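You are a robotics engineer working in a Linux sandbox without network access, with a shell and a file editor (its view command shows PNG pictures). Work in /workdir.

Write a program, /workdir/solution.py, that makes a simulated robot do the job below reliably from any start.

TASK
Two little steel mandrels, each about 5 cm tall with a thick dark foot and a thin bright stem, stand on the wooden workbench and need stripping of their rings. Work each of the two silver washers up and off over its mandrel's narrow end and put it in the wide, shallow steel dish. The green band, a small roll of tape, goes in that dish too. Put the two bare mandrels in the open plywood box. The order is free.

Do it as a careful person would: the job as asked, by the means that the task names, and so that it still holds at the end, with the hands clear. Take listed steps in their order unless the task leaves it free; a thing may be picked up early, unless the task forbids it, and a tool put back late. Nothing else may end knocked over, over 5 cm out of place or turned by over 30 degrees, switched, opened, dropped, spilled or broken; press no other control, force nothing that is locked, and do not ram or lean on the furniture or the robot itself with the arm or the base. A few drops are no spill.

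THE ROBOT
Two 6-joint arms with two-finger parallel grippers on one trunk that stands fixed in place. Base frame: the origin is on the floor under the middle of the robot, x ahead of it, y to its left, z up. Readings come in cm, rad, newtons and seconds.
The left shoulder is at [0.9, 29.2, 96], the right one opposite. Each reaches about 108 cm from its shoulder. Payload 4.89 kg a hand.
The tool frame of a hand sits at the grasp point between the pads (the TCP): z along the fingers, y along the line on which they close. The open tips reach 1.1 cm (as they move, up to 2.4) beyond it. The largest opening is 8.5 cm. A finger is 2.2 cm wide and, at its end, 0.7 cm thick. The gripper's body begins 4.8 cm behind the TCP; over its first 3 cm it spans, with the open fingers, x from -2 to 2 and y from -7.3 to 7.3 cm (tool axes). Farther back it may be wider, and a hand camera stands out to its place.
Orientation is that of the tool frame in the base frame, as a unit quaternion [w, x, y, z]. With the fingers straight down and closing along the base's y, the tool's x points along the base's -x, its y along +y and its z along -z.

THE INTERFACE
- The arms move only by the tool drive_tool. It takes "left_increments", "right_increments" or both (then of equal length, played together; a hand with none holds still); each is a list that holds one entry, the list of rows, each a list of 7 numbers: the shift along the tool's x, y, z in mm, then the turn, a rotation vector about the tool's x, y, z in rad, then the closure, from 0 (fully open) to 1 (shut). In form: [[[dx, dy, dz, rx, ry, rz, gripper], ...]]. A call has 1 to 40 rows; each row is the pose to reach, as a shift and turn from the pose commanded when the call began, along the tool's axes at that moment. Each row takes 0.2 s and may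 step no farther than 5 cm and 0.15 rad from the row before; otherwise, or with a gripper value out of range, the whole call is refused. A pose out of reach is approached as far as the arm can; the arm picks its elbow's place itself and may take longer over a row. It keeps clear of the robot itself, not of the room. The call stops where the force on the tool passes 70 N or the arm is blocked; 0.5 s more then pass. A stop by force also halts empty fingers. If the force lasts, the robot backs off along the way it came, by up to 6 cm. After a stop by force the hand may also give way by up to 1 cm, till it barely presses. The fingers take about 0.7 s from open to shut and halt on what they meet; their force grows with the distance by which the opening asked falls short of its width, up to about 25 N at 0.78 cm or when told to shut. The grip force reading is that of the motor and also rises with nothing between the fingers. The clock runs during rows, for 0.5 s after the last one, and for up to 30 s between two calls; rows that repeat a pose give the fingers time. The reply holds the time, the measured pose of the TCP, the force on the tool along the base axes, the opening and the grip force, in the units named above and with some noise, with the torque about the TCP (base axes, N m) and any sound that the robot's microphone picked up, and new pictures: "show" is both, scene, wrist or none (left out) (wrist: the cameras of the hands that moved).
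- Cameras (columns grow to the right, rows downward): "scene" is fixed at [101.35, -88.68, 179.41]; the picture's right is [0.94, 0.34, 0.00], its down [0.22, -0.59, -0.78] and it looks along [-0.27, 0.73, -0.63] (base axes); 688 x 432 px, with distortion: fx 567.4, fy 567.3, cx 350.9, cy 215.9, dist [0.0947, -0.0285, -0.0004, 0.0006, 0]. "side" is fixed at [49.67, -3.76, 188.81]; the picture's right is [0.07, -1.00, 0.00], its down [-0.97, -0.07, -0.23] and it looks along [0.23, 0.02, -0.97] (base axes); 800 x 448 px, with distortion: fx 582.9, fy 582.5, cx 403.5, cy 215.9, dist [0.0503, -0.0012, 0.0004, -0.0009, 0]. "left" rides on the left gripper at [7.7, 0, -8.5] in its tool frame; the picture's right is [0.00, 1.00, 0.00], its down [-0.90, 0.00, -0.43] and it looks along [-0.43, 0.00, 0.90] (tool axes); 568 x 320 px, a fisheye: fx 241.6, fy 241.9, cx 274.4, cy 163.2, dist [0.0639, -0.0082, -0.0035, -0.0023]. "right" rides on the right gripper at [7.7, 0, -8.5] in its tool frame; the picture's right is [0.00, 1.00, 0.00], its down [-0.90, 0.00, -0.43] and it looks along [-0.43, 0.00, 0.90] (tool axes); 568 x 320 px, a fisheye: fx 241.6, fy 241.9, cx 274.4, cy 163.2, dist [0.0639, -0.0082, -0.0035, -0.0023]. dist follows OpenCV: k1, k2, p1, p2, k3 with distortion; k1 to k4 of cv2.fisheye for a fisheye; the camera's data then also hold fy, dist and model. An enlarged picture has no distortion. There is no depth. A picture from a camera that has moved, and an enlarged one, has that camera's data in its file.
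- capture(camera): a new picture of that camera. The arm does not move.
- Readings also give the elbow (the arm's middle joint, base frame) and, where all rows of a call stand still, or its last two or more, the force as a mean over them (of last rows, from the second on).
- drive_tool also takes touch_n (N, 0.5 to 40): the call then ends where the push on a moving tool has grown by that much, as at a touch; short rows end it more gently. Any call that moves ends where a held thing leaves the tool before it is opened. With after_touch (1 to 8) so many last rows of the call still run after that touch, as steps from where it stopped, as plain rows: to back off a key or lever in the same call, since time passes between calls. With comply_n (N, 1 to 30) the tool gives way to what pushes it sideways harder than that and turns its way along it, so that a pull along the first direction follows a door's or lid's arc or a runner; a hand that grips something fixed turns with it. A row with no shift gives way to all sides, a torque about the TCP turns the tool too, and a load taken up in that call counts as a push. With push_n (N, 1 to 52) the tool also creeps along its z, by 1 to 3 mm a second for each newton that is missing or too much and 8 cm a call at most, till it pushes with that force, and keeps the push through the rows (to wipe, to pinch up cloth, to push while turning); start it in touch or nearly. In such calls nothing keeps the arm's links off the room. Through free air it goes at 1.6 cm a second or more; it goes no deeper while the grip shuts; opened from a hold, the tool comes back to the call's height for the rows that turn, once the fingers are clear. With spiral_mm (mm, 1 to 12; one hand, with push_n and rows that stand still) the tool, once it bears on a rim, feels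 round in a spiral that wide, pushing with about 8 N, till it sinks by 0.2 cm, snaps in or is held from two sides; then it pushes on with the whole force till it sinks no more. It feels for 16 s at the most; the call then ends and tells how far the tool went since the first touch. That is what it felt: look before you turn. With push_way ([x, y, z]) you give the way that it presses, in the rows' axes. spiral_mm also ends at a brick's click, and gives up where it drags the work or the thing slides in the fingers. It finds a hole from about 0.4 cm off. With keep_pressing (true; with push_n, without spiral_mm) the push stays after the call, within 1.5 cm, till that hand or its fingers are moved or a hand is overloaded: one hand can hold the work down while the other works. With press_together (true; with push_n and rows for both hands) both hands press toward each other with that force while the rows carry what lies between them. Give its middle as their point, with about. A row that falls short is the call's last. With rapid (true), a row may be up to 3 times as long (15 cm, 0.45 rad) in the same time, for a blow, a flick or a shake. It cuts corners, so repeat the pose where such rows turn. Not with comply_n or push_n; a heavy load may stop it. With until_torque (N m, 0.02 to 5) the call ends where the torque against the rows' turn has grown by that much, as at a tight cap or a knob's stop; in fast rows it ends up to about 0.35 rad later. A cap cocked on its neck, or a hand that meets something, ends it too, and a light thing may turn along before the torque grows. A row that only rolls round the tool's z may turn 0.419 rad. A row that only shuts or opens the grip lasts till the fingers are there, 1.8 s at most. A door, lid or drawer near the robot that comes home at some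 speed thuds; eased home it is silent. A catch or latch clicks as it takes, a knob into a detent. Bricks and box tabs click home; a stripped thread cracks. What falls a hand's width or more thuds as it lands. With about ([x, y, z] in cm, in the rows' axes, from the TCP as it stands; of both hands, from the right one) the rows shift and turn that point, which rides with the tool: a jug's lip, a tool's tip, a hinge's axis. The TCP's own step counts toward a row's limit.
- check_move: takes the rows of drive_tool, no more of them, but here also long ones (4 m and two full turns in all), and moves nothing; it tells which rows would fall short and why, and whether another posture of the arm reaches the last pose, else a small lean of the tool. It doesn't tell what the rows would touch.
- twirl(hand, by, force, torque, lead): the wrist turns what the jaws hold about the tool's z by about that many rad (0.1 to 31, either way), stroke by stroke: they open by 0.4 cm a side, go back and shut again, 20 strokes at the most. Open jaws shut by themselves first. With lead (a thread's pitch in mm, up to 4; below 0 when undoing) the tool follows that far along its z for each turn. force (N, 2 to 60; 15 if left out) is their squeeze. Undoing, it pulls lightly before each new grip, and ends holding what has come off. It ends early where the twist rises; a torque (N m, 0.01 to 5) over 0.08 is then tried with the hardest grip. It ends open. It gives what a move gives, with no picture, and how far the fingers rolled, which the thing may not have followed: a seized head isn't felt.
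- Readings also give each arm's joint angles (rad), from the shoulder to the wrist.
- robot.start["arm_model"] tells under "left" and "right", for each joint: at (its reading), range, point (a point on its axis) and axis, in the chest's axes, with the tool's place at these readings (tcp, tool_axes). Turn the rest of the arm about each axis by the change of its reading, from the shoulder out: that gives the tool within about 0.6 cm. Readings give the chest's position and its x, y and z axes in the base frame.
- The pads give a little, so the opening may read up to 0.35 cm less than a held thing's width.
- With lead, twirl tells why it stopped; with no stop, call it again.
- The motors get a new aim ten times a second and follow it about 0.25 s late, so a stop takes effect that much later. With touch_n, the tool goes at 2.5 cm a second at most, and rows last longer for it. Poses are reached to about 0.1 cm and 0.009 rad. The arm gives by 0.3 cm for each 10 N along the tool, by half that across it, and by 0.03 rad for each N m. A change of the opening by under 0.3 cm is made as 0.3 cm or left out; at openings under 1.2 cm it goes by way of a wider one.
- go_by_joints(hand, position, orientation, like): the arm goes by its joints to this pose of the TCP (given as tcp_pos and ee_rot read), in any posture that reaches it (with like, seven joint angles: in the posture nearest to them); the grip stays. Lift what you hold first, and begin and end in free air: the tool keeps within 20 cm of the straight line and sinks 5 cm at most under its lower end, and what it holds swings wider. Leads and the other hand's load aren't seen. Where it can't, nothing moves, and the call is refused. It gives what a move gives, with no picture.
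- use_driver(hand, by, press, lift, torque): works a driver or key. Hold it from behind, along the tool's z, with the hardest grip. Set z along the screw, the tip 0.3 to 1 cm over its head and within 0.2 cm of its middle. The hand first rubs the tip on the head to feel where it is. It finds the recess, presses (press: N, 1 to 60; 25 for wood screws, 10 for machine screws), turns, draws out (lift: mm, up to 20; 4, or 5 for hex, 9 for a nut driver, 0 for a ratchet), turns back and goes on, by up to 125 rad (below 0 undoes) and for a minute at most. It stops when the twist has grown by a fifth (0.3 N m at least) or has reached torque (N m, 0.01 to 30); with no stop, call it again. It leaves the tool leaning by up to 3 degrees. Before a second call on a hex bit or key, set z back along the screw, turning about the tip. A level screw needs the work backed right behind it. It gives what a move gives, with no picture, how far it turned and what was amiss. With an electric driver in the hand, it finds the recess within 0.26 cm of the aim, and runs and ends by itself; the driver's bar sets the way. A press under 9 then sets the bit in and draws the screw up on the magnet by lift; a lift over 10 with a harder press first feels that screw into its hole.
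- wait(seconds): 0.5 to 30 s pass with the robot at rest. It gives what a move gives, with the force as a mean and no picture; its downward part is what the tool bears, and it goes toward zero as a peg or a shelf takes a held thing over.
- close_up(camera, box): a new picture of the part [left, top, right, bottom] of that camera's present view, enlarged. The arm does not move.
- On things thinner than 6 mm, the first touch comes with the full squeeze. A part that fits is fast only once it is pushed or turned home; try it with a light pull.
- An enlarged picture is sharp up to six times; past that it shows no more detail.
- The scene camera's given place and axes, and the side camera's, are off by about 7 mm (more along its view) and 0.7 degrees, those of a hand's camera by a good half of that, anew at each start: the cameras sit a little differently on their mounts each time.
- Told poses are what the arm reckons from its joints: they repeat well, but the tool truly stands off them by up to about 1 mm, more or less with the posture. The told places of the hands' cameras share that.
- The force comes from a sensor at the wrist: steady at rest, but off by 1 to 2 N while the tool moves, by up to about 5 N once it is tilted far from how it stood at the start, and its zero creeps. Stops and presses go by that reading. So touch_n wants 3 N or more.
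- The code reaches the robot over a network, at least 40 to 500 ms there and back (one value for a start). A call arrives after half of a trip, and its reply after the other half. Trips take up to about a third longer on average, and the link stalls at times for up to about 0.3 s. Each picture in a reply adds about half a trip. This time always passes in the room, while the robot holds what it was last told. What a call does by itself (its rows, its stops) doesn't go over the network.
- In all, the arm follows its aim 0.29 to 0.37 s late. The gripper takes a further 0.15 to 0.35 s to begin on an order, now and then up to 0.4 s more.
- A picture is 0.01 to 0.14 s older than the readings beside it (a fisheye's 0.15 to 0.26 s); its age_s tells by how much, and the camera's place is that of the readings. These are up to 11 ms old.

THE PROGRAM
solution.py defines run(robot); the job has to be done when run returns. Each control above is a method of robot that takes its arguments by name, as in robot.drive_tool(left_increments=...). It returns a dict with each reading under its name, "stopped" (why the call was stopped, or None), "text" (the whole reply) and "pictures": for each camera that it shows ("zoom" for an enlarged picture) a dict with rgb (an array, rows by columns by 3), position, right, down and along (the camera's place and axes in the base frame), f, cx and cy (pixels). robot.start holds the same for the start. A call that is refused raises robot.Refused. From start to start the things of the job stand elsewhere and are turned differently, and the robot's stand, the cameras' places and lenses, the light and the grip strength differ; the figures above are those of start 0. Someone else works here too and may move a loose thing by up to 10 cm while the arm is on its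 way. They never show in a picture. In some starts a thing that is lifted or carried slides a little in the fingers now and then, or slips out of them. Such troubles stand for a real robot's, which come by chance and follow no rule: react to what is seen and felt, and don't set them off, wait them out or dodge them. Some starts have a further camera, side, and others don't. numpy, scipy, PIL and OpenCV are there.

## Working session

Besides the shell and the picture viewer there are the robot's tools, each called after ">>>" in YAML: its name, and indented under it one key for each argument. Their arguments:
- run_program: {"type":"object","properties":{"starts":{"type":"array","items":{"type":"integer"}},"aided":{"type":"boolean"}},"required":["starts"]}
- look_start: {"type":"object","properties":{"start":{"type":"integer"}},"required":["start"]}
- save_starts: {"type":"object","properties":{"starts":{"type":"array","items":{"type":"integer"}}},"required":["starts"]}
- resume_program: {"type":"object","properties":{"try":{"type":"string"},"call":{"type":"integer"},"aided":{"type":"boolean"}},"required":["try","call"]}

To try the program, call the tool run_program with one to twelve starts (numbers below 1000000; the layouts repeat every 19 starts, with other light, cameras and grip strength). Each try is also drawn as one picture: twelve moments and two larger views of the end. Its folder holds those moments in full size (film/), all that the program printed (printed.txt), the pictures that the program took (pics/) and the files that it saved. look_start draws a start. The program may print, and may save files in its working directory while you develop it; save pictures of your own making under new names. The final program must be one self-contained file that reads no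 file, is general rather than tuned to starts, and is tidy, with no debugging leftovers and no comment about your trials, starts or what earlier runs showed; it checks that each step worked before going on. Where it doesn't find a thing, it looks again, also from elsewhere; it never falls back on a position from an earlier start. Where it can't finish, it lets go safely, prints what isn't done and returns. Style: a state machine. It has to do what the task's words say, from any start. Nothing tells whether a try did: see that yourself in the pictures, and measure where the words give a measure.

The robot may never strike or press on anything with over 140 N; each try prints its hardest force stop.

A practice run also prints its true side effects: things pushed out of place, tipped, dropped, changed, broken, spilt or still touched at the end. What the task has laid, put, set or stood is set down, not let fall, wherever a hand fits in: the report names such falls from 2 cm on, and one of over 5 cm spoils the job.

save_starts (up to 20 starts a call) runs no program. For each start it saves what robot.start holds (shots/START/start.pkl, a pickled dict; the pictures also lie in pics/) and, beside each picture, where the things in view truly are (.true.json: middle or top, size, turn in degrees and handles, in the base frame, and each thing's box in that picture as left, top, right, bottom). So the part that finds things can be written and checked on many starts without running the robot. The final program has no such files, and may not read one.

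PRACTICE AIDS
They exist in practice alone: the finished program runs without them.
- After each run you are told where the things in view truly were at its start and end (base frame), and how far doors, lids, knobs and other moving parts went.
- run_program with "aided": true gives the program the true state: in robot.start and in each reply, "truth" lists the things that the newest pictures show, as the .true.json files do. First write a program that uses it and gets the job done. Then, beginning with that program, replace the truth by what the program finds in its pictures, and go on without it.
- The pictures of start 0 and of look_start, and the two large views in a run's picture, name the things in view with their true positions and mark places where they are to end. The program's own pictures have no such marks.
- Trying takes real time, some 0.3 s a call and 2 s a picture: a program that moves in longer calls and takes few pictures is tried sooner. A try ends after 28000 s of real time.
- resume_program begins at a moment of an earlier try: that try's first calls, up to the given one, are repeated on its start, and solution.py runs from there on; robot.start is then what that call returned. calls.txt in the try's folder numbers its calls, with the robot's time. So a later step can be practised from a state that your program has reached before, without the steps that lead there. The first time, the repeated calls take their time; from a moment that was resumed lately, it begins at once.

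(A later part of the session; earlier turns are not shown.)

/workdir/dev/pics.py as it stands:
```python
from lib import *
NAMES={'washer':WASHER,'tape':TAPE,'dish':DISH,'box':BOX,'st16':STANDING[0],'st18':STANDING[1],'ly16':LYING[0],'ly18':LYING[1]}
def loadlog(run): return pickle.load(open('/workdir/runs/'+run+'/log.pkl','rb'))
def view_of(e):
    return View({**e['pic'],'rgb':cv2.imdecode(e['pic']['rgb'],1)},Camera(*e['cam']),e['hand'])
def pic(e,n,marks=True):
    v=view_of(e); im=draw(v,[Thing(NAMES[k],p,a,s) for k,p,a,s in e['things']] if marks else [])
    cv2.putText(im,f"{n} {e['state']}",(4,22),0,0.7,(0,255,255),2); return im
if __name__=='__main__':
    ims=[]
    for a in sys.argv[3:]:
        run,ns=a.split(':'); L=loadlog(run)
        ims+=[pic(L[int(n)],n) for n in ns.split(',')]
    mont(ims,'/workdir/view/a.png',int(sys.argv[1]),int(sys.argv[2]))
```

>>> run_program:
  starts: [0,1,2,3,5,6,8,9]
  aided: true

```text
start 0: the program ran to its end; ended at 273 s after 126 calls; force stops 0; side effects: washer was let fall 4 cm into its place; picture: runs/009_start0/film.png
truly, at the start (base frame, cm): washer middle [72.0, -3.0, 90.9], turned 180.0 degrees; steel parts dish middle [87.4, -9.1, 90.1], turned 87.0 degrees; washer middle [72.0, -19.0, 90.5], turned 180.0 degrees; insulating tape middle [71.2, -3.5, 88.9], turned 180.0 degrees; 18 mm dowel bit middle [71.9, -3.1, 90.5], turned 180.0 degrees; plywood box middle [88.2, 18.8, 91.1], turned -105.0 degrees; 16 mm dowel bit middle [72.0, -19.0, 90.2], turned 180.0 degrees; oil brush middle [65.0, -43.0, 88.8], turned -84.0 degrees
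truly, at the end (base frame, cm): washer middle [85.9, -10.3, 89.5], turned -43.0 degrees; steel parts dish middle [87.4, -9.1, 90.1], turned 87.0 degrees; washer middle [83.5, -7.5, 89.5], turned 148.0 degrees; insulating tape middle [89.5, -9.1, 90.5], turned 175.0 degrees; 18 mm dowel bit middle [81.6, 11.4, 91.0], turned 175.0 degrees; plywood box middle [88.2, 18.8, 91.1], turned -105.0 degrees; 16 mm dowel bit middle [86.4, 16.5, 90.7], turned -147.0 degrees; vice jaw middle [58.5, 52.0, 95.0], slid to -0.0 (shut 0.0, open 8.0); vice screw bar middle [51.0, 52.0, 92.6], turned to -0.0 degrees (shut 0.0, open 200.0); oil brush middle [65.0, -43.0, 88.8], turned -84.0 degrees; oil dish middle [84.0, -43.0, 90.3], turned 180.0 degrees
truly, parts that move: vice jaw slides from 0 (shut) to 80 (open) mm: -0 at the start, -0 to -0 on the way, -0 at the end; vice screw bar turns from 0 (shut) to 200 (open) degrees: -0 at the start, -0 to -0 on the way, -0 at the end
['search', 'DROP washer 0.73', 'carry/washer: dropped', 'search', 'DROP mandrel 0.59', 'carry/mandrel: dropped', 'search'] Done: the washers and the tape are in the dish, and the mand

start 1: the program ran to its end; ended at 371 s after 207 calls; force stops 0; side effects: washer was let fall 4 cm into its place; picture: runs/009_start1/film.png
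truly, at the start (base frame, cm): washer middle [72.0, -8.0, 90.9], turned 180.0 degrees; steel parts dish middle [87.0, -13.0, 90.1], turned 180.0 degrees; washer middle [72.0, -24.0, 90.5], turned 180.0 degrees; insulating tape middle [71.2, -8.5, 88.9], turned 180.0 degrees; 18 mm dowel bit middle [71.9, -8.0, 90.5], turned 180.0 degrees; plywood box middle [83.8, 15.4, 91.1], turned -165.0 degrees; 16 mm dowel bit middle [72.0, -24.0, 90.2], turned -180.0 degrees; vice jaw middle [58.5, 47.0, 95.0], slid to -0.0 (shut 0.0, open 8.0); vice screw bar middle [51.0, 47.0, 92.6], turned to -0.0 degrees (shut 0.0, open 200.0); oil brush middle [65.0, -48.0, 88.8], turned -84.0 degrees
truly, at the end (base frame, cm): washer middle [83.9, -16.0, 89.5], turned -153.0 degrees; steel parts dish middle [87.0, -13.0, 90.1], turned 180.0 degrees; washer middle [83.2, -11.4, 89.5], turned 151.0 degrees; insulating tape middle [84.5, -11.8, 90.5], turned -177.0 degrees; 18 mm dowel bit middle [79.0, 18.6, 89.4], turned -95.0 degrees; plywood box middle [83.8, 15.4, 91.1], turned -165.0 degrees; 16 mm dowel bit middle [83.3, 12.2, 90.7], turned -158.0 degrees; vice jaw middle [58.5, 47.0, 95.0], slid to -0.0 (shut 0.0, open 8.0); vice screw bar middle [51.0, 47.0, 92.6], turned to -0.0 degrees (shut 0.0, open 200.0); oil brush middle [65.0, -48.0, 88.8], turned -84.0 degrees; oil dish middle [84.0, -48.0, 90.3], turned 180.0 degrees
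truly, parts that move: vice jaw slides from 0 (shut) to 80 (open) mm: -0 at the start, -0 to -0 on the way, -0 at the end; vice screw bar turns from 0 (shut) to 200 (open) degrees: -0 at the start, -0 to -0 on the way, -0 at the end
['search', 'DROP washer 0.14', 'carry/washer: dropped', 'search', 'DROP roll of tape 0.65', 'carry/roll of tape: dropped', 'search', 'DROP mandrel 0.24', 'carry/mandrel: dropped', 'search', 'miss inspect washer', 'search', 'search', 'search', 'search'] Not done: 1 washer not seen in the steel dish.

start 2: the program ran to its end; ended at 457 s after 246 calls; force stops 0; side effects: washer was let fall 3 cm into its place; picture: runs/009_start2/film.png
truly, at the start (base frame, cm): washer middle [72.0, 2.0, 90.9], turned 180.0 degrees; steel parts dish middle [87.0, -3.0, 90.1], turned 180.0 degrees; washer middle [72.0, -14.0, 90.5], turned 180.0 degrees; insulating tape middle [71.2, 1.5, 88.9], turned 180.0 degrees; 18 mm dowel bit middle [71.9, 1.9, 90.5], turned 180.0 degrees; plywood box middle [76.4, 30.0, 91.1], turned -115.0 degrees; 16 mm dowel bit middle [72.0, -14.0, 90.2], turned 180.0 degrees; oil brush middle [65.0, -38.0, 88.8], turned -84.0 degrees
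truly, at the end (base frame, cm): washer middle [84.3, -6.1, 89.5], turned -155.0 degrees; steel parts dish middle [87.0, -3.0, 90.1], turned 180.0 degrees; washer middle [84.8, 0.3, 89.5], turned 158.0 degrees; insulating tape middle [85.4, -2.1, 90.5], turned 175.0 degrees; 18 mm dowel bit middle [75.3, 32.5, 91.0], turned 179.0 degrees; plywood box middle [76.4, 30.0, 91.1], turned -115.0 degrees; 16 mm dowel bit middle [75.1, 27.8, 89.3], turned 54.0 degrees; vice jaw middle [58.5, 57.0, 95.0], slid to -0.0 (shut 0.0, open 8.0); vice screw bar middle [51.0, 57.0, 92.6], turned to -0.0 degrees (shut 0.0, open 200.0); oil brush middle [65.0, -38.0, 88.8], turned -84.0 degrees; oil dish middle [84.0, -38.0, 90.3], turned 180.0 degrees
truly, parts that move: vice jaw slides from 0 (shut) to 80 (open) mm: -0 at the start, -0 to -0 on the way, -0 at the end; vice screw bar turns from 0 (shut) to 200 (open) degrees: -0 at the start, -0 to -0 on the way, -0 at the end
['search', 'DROP washer 0.03', 'carry/washer: dropped', 'search', 'DROP roll of tape 0.73', 'carry/roll of tape: dropped', 'search', 'DROP mandrel 1.00', 'carry/mandrel: dropped', 'search', 'DROP mandrel 0.14', 'carry/mandrel: dropped', 'search', 'miss inspect washer', 'search', 'search', 'search', 'search'] Not done: 1 washer not seen in the steel dish.

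start 3: the program ran to its end; ended at 551 s after 326 calls; force stops 0; side effects: washer was dropped, not set down; washer was let fall 5 cm into its place; picture: runs/009_start3/film.png
truly, at the start (base frame, cm): washer middle [77.0, 2.0, 90.9], turned 180.0 degrees; steel parts dish middle [89.0, -2.3, 90.1], turned -8.0 degrees; washer middle [77.0, -14.0, 90.5], turned 180.0 degrees; insulating tape middle [76.2, 1.5, 88.9], turned 180.0 degrees; 18 mm dowel bit middle [76.9, 1.9, 90.5], turned 180.0 degrees; plywood box middle [91.5, 29.5, 91.1], turned -132.0 degrees; 16 mm dowel bit middle [77.0, -14.0, 90.2], turned 180.0 degrees; vice screw bar middle [56.0, 57.0, 92.6], turned to -0.0 degrees (shut 0.0, open 200.0); vice jaw middle [63.5, 57.0, 95.0], slid to -0.0 (shut 0.0, open 8.0)
truly, at the end (base frame, cm): washer middle [76.5, 1.0, 89.2], turned -27.0 degrees; steel parts dish middle [89.0, -2.3, 90.1], turned -8.0 degrees; washer middle [86.3, -5.5, 89.5], turned -145.0 degrees; insulating tape middle [90.6, -1.9, 90.3], turned -172.0 degrees; 18 mm dowel bit middle [90.3, 31.8, 89.4], turned -122.0 degrees; plywood box middle [91.5, 29.5, 91.1], turned -132.0 degrees; 16 mm dowel bit middle [90.1, 27.0, 90.7], turned -151.0 degrees; vice jaw middle [63.5, 57.0, 95.0], slid to -0.0 (shut 0.0, open 8.0); vice screw bar middle [56.0, 57.0, 92.6], turned to -0.0 degrees (shut 0.0, open 200.0); oil brush middle [70.0, -38.0, 88.8], turned -84.0 degrees
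truly, parts that move: vice screw bar turns from 0 (shut) to 200 (open) degrees: -0 at the start, -0 to -0 on the way, -0 at the end; vice jaw slides from 0 (shut) to 80 (open) mm: -0 at the start, -0 to -0 on the way, -0 at the end
['search', 'DROP washer 0.18', 'carry/washer: dropped', 'search', 'search', 'search', 'search', 'DROP mandrel 0.42', 'carry/mandrel: dropped', 'search', 'DROP mandrel 0.10', 'carry/mandrel: dropped', 'search', 'miss inspect washer'] Not done: 1 washer not seen in the steel dish.

start 5: the program ran to its end; ended at 1174 s after 490 calls; force stops 0; side effects: washer was dropped, not set down; washer was let fall 6 cm into its place; picture: runs/009_start5/film.png
truly, at the start (base frame, cm): washer middle [72.0, -3.0, 90.9], turned 180.0 degrees; steel parts dish middle [84.0, -3.1, 90.1], turned 94.0 degrees; washer middle [72.0, -19.0, 90.5], turned 180.0 degrees; insulating tape middle [71.2, -3.5, 88.9], turned 180.0 degrees; 18 mm dowel bit middle [71.9, -3.1, 90.5], turned 180.0 degrees; plywood box middle [85.5, 21.8, 91.1], turned 15.0 degrees; 16 mm dowel bit middle [72.0, -19.0, 90.2], turned 180.0 degrees; vice jaw middle [58.5, 52.0, 95.0], slid to -0.0 (shut 0.0, open 8.0); vice screw bar middle [51.0, 52.0, 92.6], turned to -0.0 degrees (shut 0.0, open 200.0); oil brush middle [65.0, -43.0, 88.8], turned -84.0 degrees
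truly, at the end (base frame, cm): washer middle [77.0, -5.9, 88.1], turned 141.0 degrees; steel parts dish middle [84.0, -3.1, 90.1], turned 93.0 degrees; washer middle [72.0, -19.0, 90.5], turned 180.0 degrees; insulating tape middle [85.8, -2.7, 90.3], turned -134.0 degrees; 18 mm dowel bit middle [82.9, 20.1, 89.4], turned 54.0 degrees; plywood box middle [85.5, 21.8, 91.1], turned 15.0 degrees; 16 mm dowel bit middle [72.0, -19.0, 90.2], turned 180.0 degrees; vice jaw middle [58.5, 52.0, 95.0], slid to -0.0 (shut 0.0, open 8.0); vice screw bar middle [51.0, 52.0, 92.6], turned to -0.0 degrees (shut 0.0, open 200.0); oil brush middle [65.0, -43.0, 88.8], turned -84.0 degrees; oil dish middle [84.0, -43.0, 90.3], turned 180.0 degrees
truly, parts that move: vice jaw slides from 0 (shut) to 80 (open) mm: -0 at the start, -0 to -0 on the way, -0 at the end; vice screw bar turns from 0 (shut) to 200 (open) degrees: -0 at the start, -0 to -0 on the way, -0 at the end
['search', 'DROP washer 0.06', 'carry/washer: dropped', 'search', 'grasp/washer: the fingers met something on the way dow', 'search', 'grasp/washer: the fingers met something on the way dow', 'search', 'grasp/washer: the fingers met something on the way dow', 'search', 'grasp/washer: the fingers met something on the way dow', 'search', 'miss approach washer', 'search', 'DROP roll of tape 0.07', 'carry/roll of tape: dropped', 'search', 'DROP mandrel 0.85', 'carry/mandrel: dropped', 'search', 'miss approach mandrel', 'search', 'miss approach mandrel', 'search', 'miss approach mandrel', 'search', 'grasp/mandrel: the fingers met something on the way dow', 'search', 'miss approach mandrel', 'search', 'grasp/mandrel: the fingers met something on the way dow', 'search', 'miss approach mandrel', 'search', 'miss approach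 mandrel', 'search', 'grasp/mandrel: the fingers met something on the way dow', 'search'] Not done: 1 mandrel not seen in the plywood box.

start 6: the program ran to its end; ended at 715 s after 351 calls; force stops 0; side effects: washer was dropped, not set down; washer was let fall 5 cm into its place; picture: runs/009_start6/film.png
truly, at the start (base frame, cm): washer middle [72.0, -3.0, 90.9], turned 180.0 degrees; steel parts dish middle [84.2, -6.5, 90.1], turned -175.0 degrees; washer middle [72.0, -19.0, 90.5], turned 180.0 degrees; insulating tape middle [71.2, -3.5, 88.9], turned 180.0 degrees; 18 mm dowel bit middle [71.9, -3.0, 90.5], turned 180.0 degrees; plywood box middle [78.3, 25.4, 91.1], turned -30.0 degrees; 16 mm dowel bit middle [72.0, -19.0, 90.2], turned -180.0 degrees; oil brush middle [65.0, -43.0, 88.8], turned -84.0 degrees
truly, at the end (base frame, cm): washer middle [76.6, -3.9, 88.1], turned -85.0 degrees; steel parts dish middle [84.2, -6.5, 90.1], turned -175.0 degrees; washer middle [72.0, -19.0, 90.5], turned 180.0 degrees; insulating tape middle [83.9, -5.7, 90.3], turned -180.0 degrees; 18 mm dowel bit middle [79.3, 22.7, 89.4], turned -109.0 degrees; plywood box middle [78.3, 25.4, 91.1], turned -30.0 degrees; 16 mm dowel bit middle [72.0, -19.0, 90.2], turned -180.0 degrees; vice jaw middle [58.5, 52.0, 95.0], slid to -0.0 (shut 0.0, open 8.0); vice screw bar middle [51.0, 52.0, 92.6], turned to -0.0 degrees (shut 0.0, open 200.0); oil brush middle [65.0, -43.0, 88.8], turned -84.0 degrees; oil dish middle [84.0, -43.0, 90.3], turned 180.0 degrees
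truly, parts that move: vice jaw slides from 0 (shut) to 80 (open) mm: -0 at the start, -0 to -0 on the way, -0 at the end; vice screw bar turns from 0 (shut) to 200 (open) degrees: -0 at the start, -0 to -0 on the way, -0 at the end
['search', 'DROP washer 0.41', 'carry/washer: dropped', 'search', 'grasp/washer: the fingers met something on the way dow', 'search', 'grasp/washer: the fingers met something on the way dow', 'search', 'grasp/washer: the fingers met something on the way dow', 'search', 'grasp/washer: the fingers met something on the way dow', 'search', 'grasp/washer: the fingers met something on the way dow', 'search', 'grasp/washer: the fingers met something on the way dow', 'search', 'DROP roll of tape 0.88', 'carry/roll of tape: dropped', 'search', 'DROP mandrel 0.87', 'carry/mandrel: dropped', 'search', 'miss approach mandrel', 'search', 'miss approach mandrel', 'search', 'miss approach mandrel', 'search', 'miss approach mandrel', 'search', 'miss approach mandrel', 'search', 'miss approach mandrel', 'search', 'miss approach mandrel', 'search', 'miss approach mandrel', 'search', 'miss approach mandrel', 'search', 'miss approach mandrel', 'search', 'miss approach mandrel', 'search', 'miss approach mandrel', 'search'] Not done: 1 mandrel not seen in the plywood box.

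start 8: the program ran to its end; ended at 1369 s after 580 calls; force stops 0; side effects: washer was let fall 2 cm into its place; picture: runs/009_start8/film.png
truly, at the start (base frame, cm): washer middle [72.0, -8.0, 90.9], turned 180.0 degrees; steel parts dish middle [87.6, -11.5, 90.1], turned -175.0 degrees; washer middle [72.0, -24.0, 90.5], turned 180.0 degrees; insulating tape middle [71.2, -8.5, 88.9], turned 180.0 degrees; 18 mm dowel bit middle [71.9, -8.1, 90.5], turned 180.0 degrees; plywood box middle [101.8, 16.1, 91.1], turned 120.0 degrees; 16 mm dowel bit middle [72.0, -24.0, 90.2], turned 180.0 degrees
truly, at the end (base frame, cm): washer middle [84.2, -13.7, 89.5], turned -73.0 degrees; steel parts dish middle [87.6, -11.5, 90.1], turned -175.0 degrees; washer middle [85.5, -9.8, 89.5], turned -139.0 degrees; insulating tape middle [81.1, -9.8, 93.1], turned -178.0 degrees; 18 mm dowel bit middle [92.1, 10.3, 88.9], turned 120.0 degrees; plywood box middle [101.8, 16.1, 91.1], turned 120.0 degrees; 16 mm dowel bit middle [72.0, -24.0, 90.2], turned 180.0 degrees; vice jaw middle [58.5, 47.0, 95.0], slid to -0.0 (shut 0.0, open 8.0); vice screw bar middle [51.0, 47.0, 92.6], turned to -0.0 degrees (shut 0.0, open 200.0); oil brush middle [65.0, -48.0, 88.8], turned -84.0 degrees; oil dish middle [84.0, -48.0, 90.3], turned 180.0 degrees
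truly, parts that move: vice jaw slides from 0 (shut) to 80 (open) mm: -0 at the start, -0 to -0 on the way, -0 at the end; vice screw bar turns from 0 (shut) to 200 (open) degrees: -0 at the start, -0 to -0 on the way, -0 at the end
['search', 'DROP washer 0.26', 'carry/washer: dropped', 'search', 'lower/washer: the thing slipped out of the fingers', 'search', 'DROP roll of tape 0.50', 'carry/roll of tape: dropped', 'search', 'DROP mandrel 0.75', 'carry/mandrel: dropped', 'search', 'miss approach mandrel', 'search', 'miss approach mandrel', 'search', 'miss approach mandrel', 'search', 'miss approach mandrel', 'search', 'miss approach mandrel', 'search', 'miss approach mandrel', 'search', 'miss approach mandrel', 'search', 'miss approach mandrel', 'search', 'miss approach mandrel', 'search', 'miss approach mandrel', 'search', 'miss approach mandrel', 'search', 'miss approach mandrel', 'search', 'miss inspect washer', 'miss inspect roll of tape', 'search', 'search', 'search', 'miss approach roll of tape', 'search'] Not done: 2 mandrel not seen in the plywood box.

start 9: the program ran to its end; ended at 350 s after 140 calls; force stops 0; side effects: washer was dropped, not set down; washer was let fall 5 cm into its place; picture: runs/009_start9/film.png
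truly, at the start (base frame, cm): washer middle [72.0, -8.0, 90.9], turned 180.0 degrees; steel parts dish middle [87.7, -10.8, 90.1], turned -7.0 degrees; washer middle [72.0, -24.0, 90.5], turned 180.0 degrees; insulating tape middle [71.2, -8.5, 88.9], turned 180.0 degrees; 18 mm dowel bit middle [71.9, -8.1, 90.5], turned 180.0 degrees; plywood box middle [87.2, 19.9, 91.1], turned -41.0 degrees; 16 mm dowel bit middle [72.0, -24.0, 90.2], turned 180.0 degrees; oil brush middle [65.0, -48.0, 88.8], turned -84.0 degrees; vice screw bar middle [51.0, 47.0, 92.6], turned to -0.0 degrees (shut 0.0, open 200.0); vice jaw middle [58.5, 47.0, 95.0], slid to -0.0 (shut 0.0, open 8.0)
truly, at the end (base frame, cm): washer middle [84.5, -14.0, 89.5], turned -123.0 degrees; steel parts dish middle [87.7, -10.8, 90.1], turned -7.0 degrees; washer middle [84.1, -9.1, 89.5], turned 155.0 degrees; insulating tape middle [89.7, -10.4, 90.3], turned -164.0 degrees; 18 mm dowel bit middle [84.0, 16.5, 89.4], turned 139.0 degrees; plywood box middle [87.2, 19.9, 91.1], turned -41.0 degrees; 16 mm dowel bit middle [86.9, 16.3, 90.7], turned 175.0 degrees; vice jaw middle [58.5, 47.0, 95.0], slid to -0.0 (shut 0.0, open 8.0); vice screw bar middle [51.0, 47.0, 92.6], turned to -0.0 degrees (shut 0.0, open 200.0); oil brush middle [65.0, -48.0, 88.8], turned -84.0 degrees; oil dish middle [84.0, -48.0, 90.3], turned 180.0 degrees
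truly, parts that move: vice screw bar turns from 0 (shut) to 200 (open) degrees: -0 at the start, -0 to -0 on the way, -0 at the end; vice jaw slides from 0 (shut) to 80 (open) mm: -0 at the start, -0 to -0 on the way, -0 at the end
['search', 'DROP washer 0.79', 'carry/washer: dropped', 'search', 'DROP roll of tape 0.20', 'carry/roll of tape: dropped', 'search', 'DROP mandrel 0.73', 'carry/mandrel: dropped', 'search'] Done: the washers and the tape are in the dish, and the mand
```

```bash
cd /workdir && cat > dev/brief.sh <<'E'
#!/bin/bash
# brief.sh run from to : log without drives and without weak false fits
grep -v '^  cpu\|^CHOOSE' /workdir/runs/$1/dbg.txt | awk -v D="$4" '{ if ($1=="drive" && D=="") next; if ($1=="pic" && /FALSE/) { s=$0; sub(/\) FALSE.*/,"",s); n=split(s,a,", "); if (a[n]+0<0.35) next } print }' | cut -c1-150 | sed -n "$2,$3p"
E
chmod +x dev/brief.sh; dev/brief.sh 009_start8 55 135
```

```text
LOWER washer
RELEASE washer
CHECK washer
      pic 32 guess 0.81 ('washer', [85.5, -9.91, 89.48], 0.07, 0.81) TRUE wa [-0.   -0.11  0.24] tilt 0
   find washer pic 31 [85.43 -9.94 90.29] 4 1 -> 1 cpu 0.1
APPROACH roll of tape
      pic 34 guess 0.81 ('tape', [71.18, -8.52, 88.0], 0.0, 0.82) TRUE in [-0.02 -0.02  0.04] tilt 0
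   find roll of tape pic 33 [71.09 -8.42 88.64] 3 1 -> 1 cpu 0.2
  hold right [71.19 -8.52 90.25] [0.3 0. ] 6.24
GRASP roll of tape
LIFT roll of tape
CARRY roll of tape
  landing 0 [ 90.01 -11.86  89.29] [80.96 -9.97 92.82] [0.25 0.08]
carry: dropped
RECOVER roll of tape
SEARCH roll of tape
      pic 36 guess 0.57 ('tape', [82.73, -9.53, 89.2], 0.05, 0.58) FALSE
   find roll of tape pic 35 [81.04 -9.96 89.94] 15 1 -> 1 cpu 0.6
APPROACH mandrel
      pic 38 guess 0.68 ('st18', [72.05, -8.16, 87.73], -0.04, 0.65) TRUE 18 [ 0.15 -0.06 -0.22] tilt 0
   find mandrel pic 37 [71.94 -8.02 90.49] 3 1 -> 1 cpu 0.5
  hold left [71.7  -7.94 93.46] [-0.5   0.52] 0.88
GRASP mandrel
LIFT mandrel
CARRY mandrel
  landing 0 [100.36  18.71  88.57] [92.88 12.09 94.72] [-0.21  0.82]
carry: dropped
RECOVER mandrel
SEARCH mandrel
   find mandrel pic 39 [94.45 11.78 89.94] 15 1 -> 0 cpu 2.6
   find mandrel pic 40 [ 75.   -10.    89.94] 28 1 -> 0 cpu 4.9
      pic 48 guess 0.38 ('ly18', [89.87, -4.23, 87.74], 0.02, 0.38) FALSE
   find mandrel pic 45 [92.   -6.   89.94] 28 1 -> 0 cpu 4.8
   find mandrel pic 50 [78.   22.   89.94] 28 1 -> 0 cpu 4.8
      pic 56 guess 0.66 ('ly18', [91.83, 10.33, 87.17], -2.63, 0.64) TRUE 18 [-0.27  0.03 -0.84] tilt 90
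   find mandrel pic 55 [100.    24.    89.94] 28 1 -> 1 cpu 4.5
APPROACH mandrel
   find mandrel pic 57 [91.83 10.33 88.06] 3 1 -> 0 cpu 0.2
  hold left [92.24 10.55 89.98] [0.51 0.52] 1.8
SEARCH mandrel
   find mandrel pic 58 [91.83 10.33 89.94] 15 1 -> 0 cpu 2.5
   find mandrel pic 59 [ 75.   -10.    89.94] 28 1 -> 0 cpu 4.7
   find mandrel pic 64 [92.   -6.   89.94] 28 1 -> 0 cpu 4.9
   find mandrel pic 69 [78.   22.   89.94] 28 1 -> 0 cpu 5.0
      pic 75 guess 0.65 ('ly18', [91.79, 10.39, 87.29], -2.63, 0.64) TRUE 18 [-0.31  0.09 -0.71] tilt 90
   find mandrel pic 74 [100.    24.    89.94] 28 1 -> 1 cpu 4.5
APPROACH mandrel
   find mandrel pic 76 [91.79 10.39 88.19] 3 1 -> 0 cpu 0.3
  hold left [92.32 10.69 90.11] [0.51 0.35] 1.8
SEARCH mandrel
   find mandrel pic 77 [91.79 10.39 89.94] 15 1 -> 0 cpu 2.9
   find mandrel pic 79 [ 75.   -10.    89.94] 28 1 -> 0 cpu 4.6
      pic 86 guess 0.37 ('ly18', [89.92, -4.21, 87.69], 0.0, 0.37) FALSE
   find mandrel pic 84 [92.   -6.   89.94] 28 1 -> 0 cpu 4.7
   find mandrel pic 89 [78.   22.   89.94] 28 1 -> 0 cpu 4.8
      pic 95 guess 0.65 ('ly18', [92.15, 10.18, 86.74], -2.59, 0.7) TRUE 18 [ 0.05 -0.12 -1.27] tilt 90
   find mandrel pic 94 [100.    24.    89.94] 28 1 -> 1 cpu 4.4
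APPROACH mandrel
      pic 97 guess 0.34 ('ly16', [91.73, 10.21, 88.36], -2.62, 0.35) TRUE 18 [-0.37 -0.09  0.26] tilt 90
   find mandrel pic 96 [92.15 10.18 87.63] 3 1 -> 0 cpu 0.4
  hold left [92.59 10.5  89.62] [0.56 0.35] 1.8
SEARCH mandrel
   find mandrel pic 98 [92.15 10.18 89.94] 15 1 -> 0 cpu 2.7
   find mandrel pic 100 [ 75.   -10.    89.94] 28 1 -> 0 cpu 5.3
   find mandrel pic 105 [92.   -6.   89.94] 28 1 -> 0 cpu 5.0
   find mandrel pic 110 [78.   22.   89.94] 28 1 -> 0 cpu 5.2
      pic 116 guess 0.65 ('ly18', [91.79, 10.38, 87.3], -2.63, 0.64) TRUE 18 [-0.31  0.08 -0.71] tilt 90
   find mandrel pic 115 [100.    24.    89.94] 28 1 -> 1 cpu 4.5
APPROACH mandrel
   find mandrel pic 117 [91.79 10.38 88.19] 3 1 -> 0 cpu 0.2
  hold left [92.32 10.68 90.12] [0.51 0.35] 1.8
SEARCH mandrel
   find mandrel pic 118 [91.79 10.38 89.94] 15 1 -> 0 cpu 2.7
   find mandrel pic 120 [ 75.   -10.    89.94] 28 1 -> 0 cpu 4.7
   find mandrel pic 125 [92.   -6.   89.94] 28 1 -> 0 cpu 4.9
   find mandrel pic 130 [78.   22.   89.94] 28 1 -> 0 cpu 6.3
      pic 136 guess 0.66 ('ly18', [92.23, 10.14, 86.57], -2.58, 0.69) TRUE 18 [ 0.13 -0.16 -1.44] tilt 90
   find mandrel pic 135 [100.    24.    89.94] 28 1 -> 1 cpu 6.5
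APPROACH mandrel
      pic 138 guess 0.33 ('ly16', [91.42, 9.99, 89.24], -2.63, 0.35) TRUE 18 [-0.68 -0.31  1.14] tilt 90
   find mandrel pic 137 [92.23 10.14 87.46] 3 1 -> 0 cpu 0.5
```

```bash
cd /workdir/dev; python pics.py 3 560 009_start8:35,39,40,55,57,96
```

```text
(no output)
```

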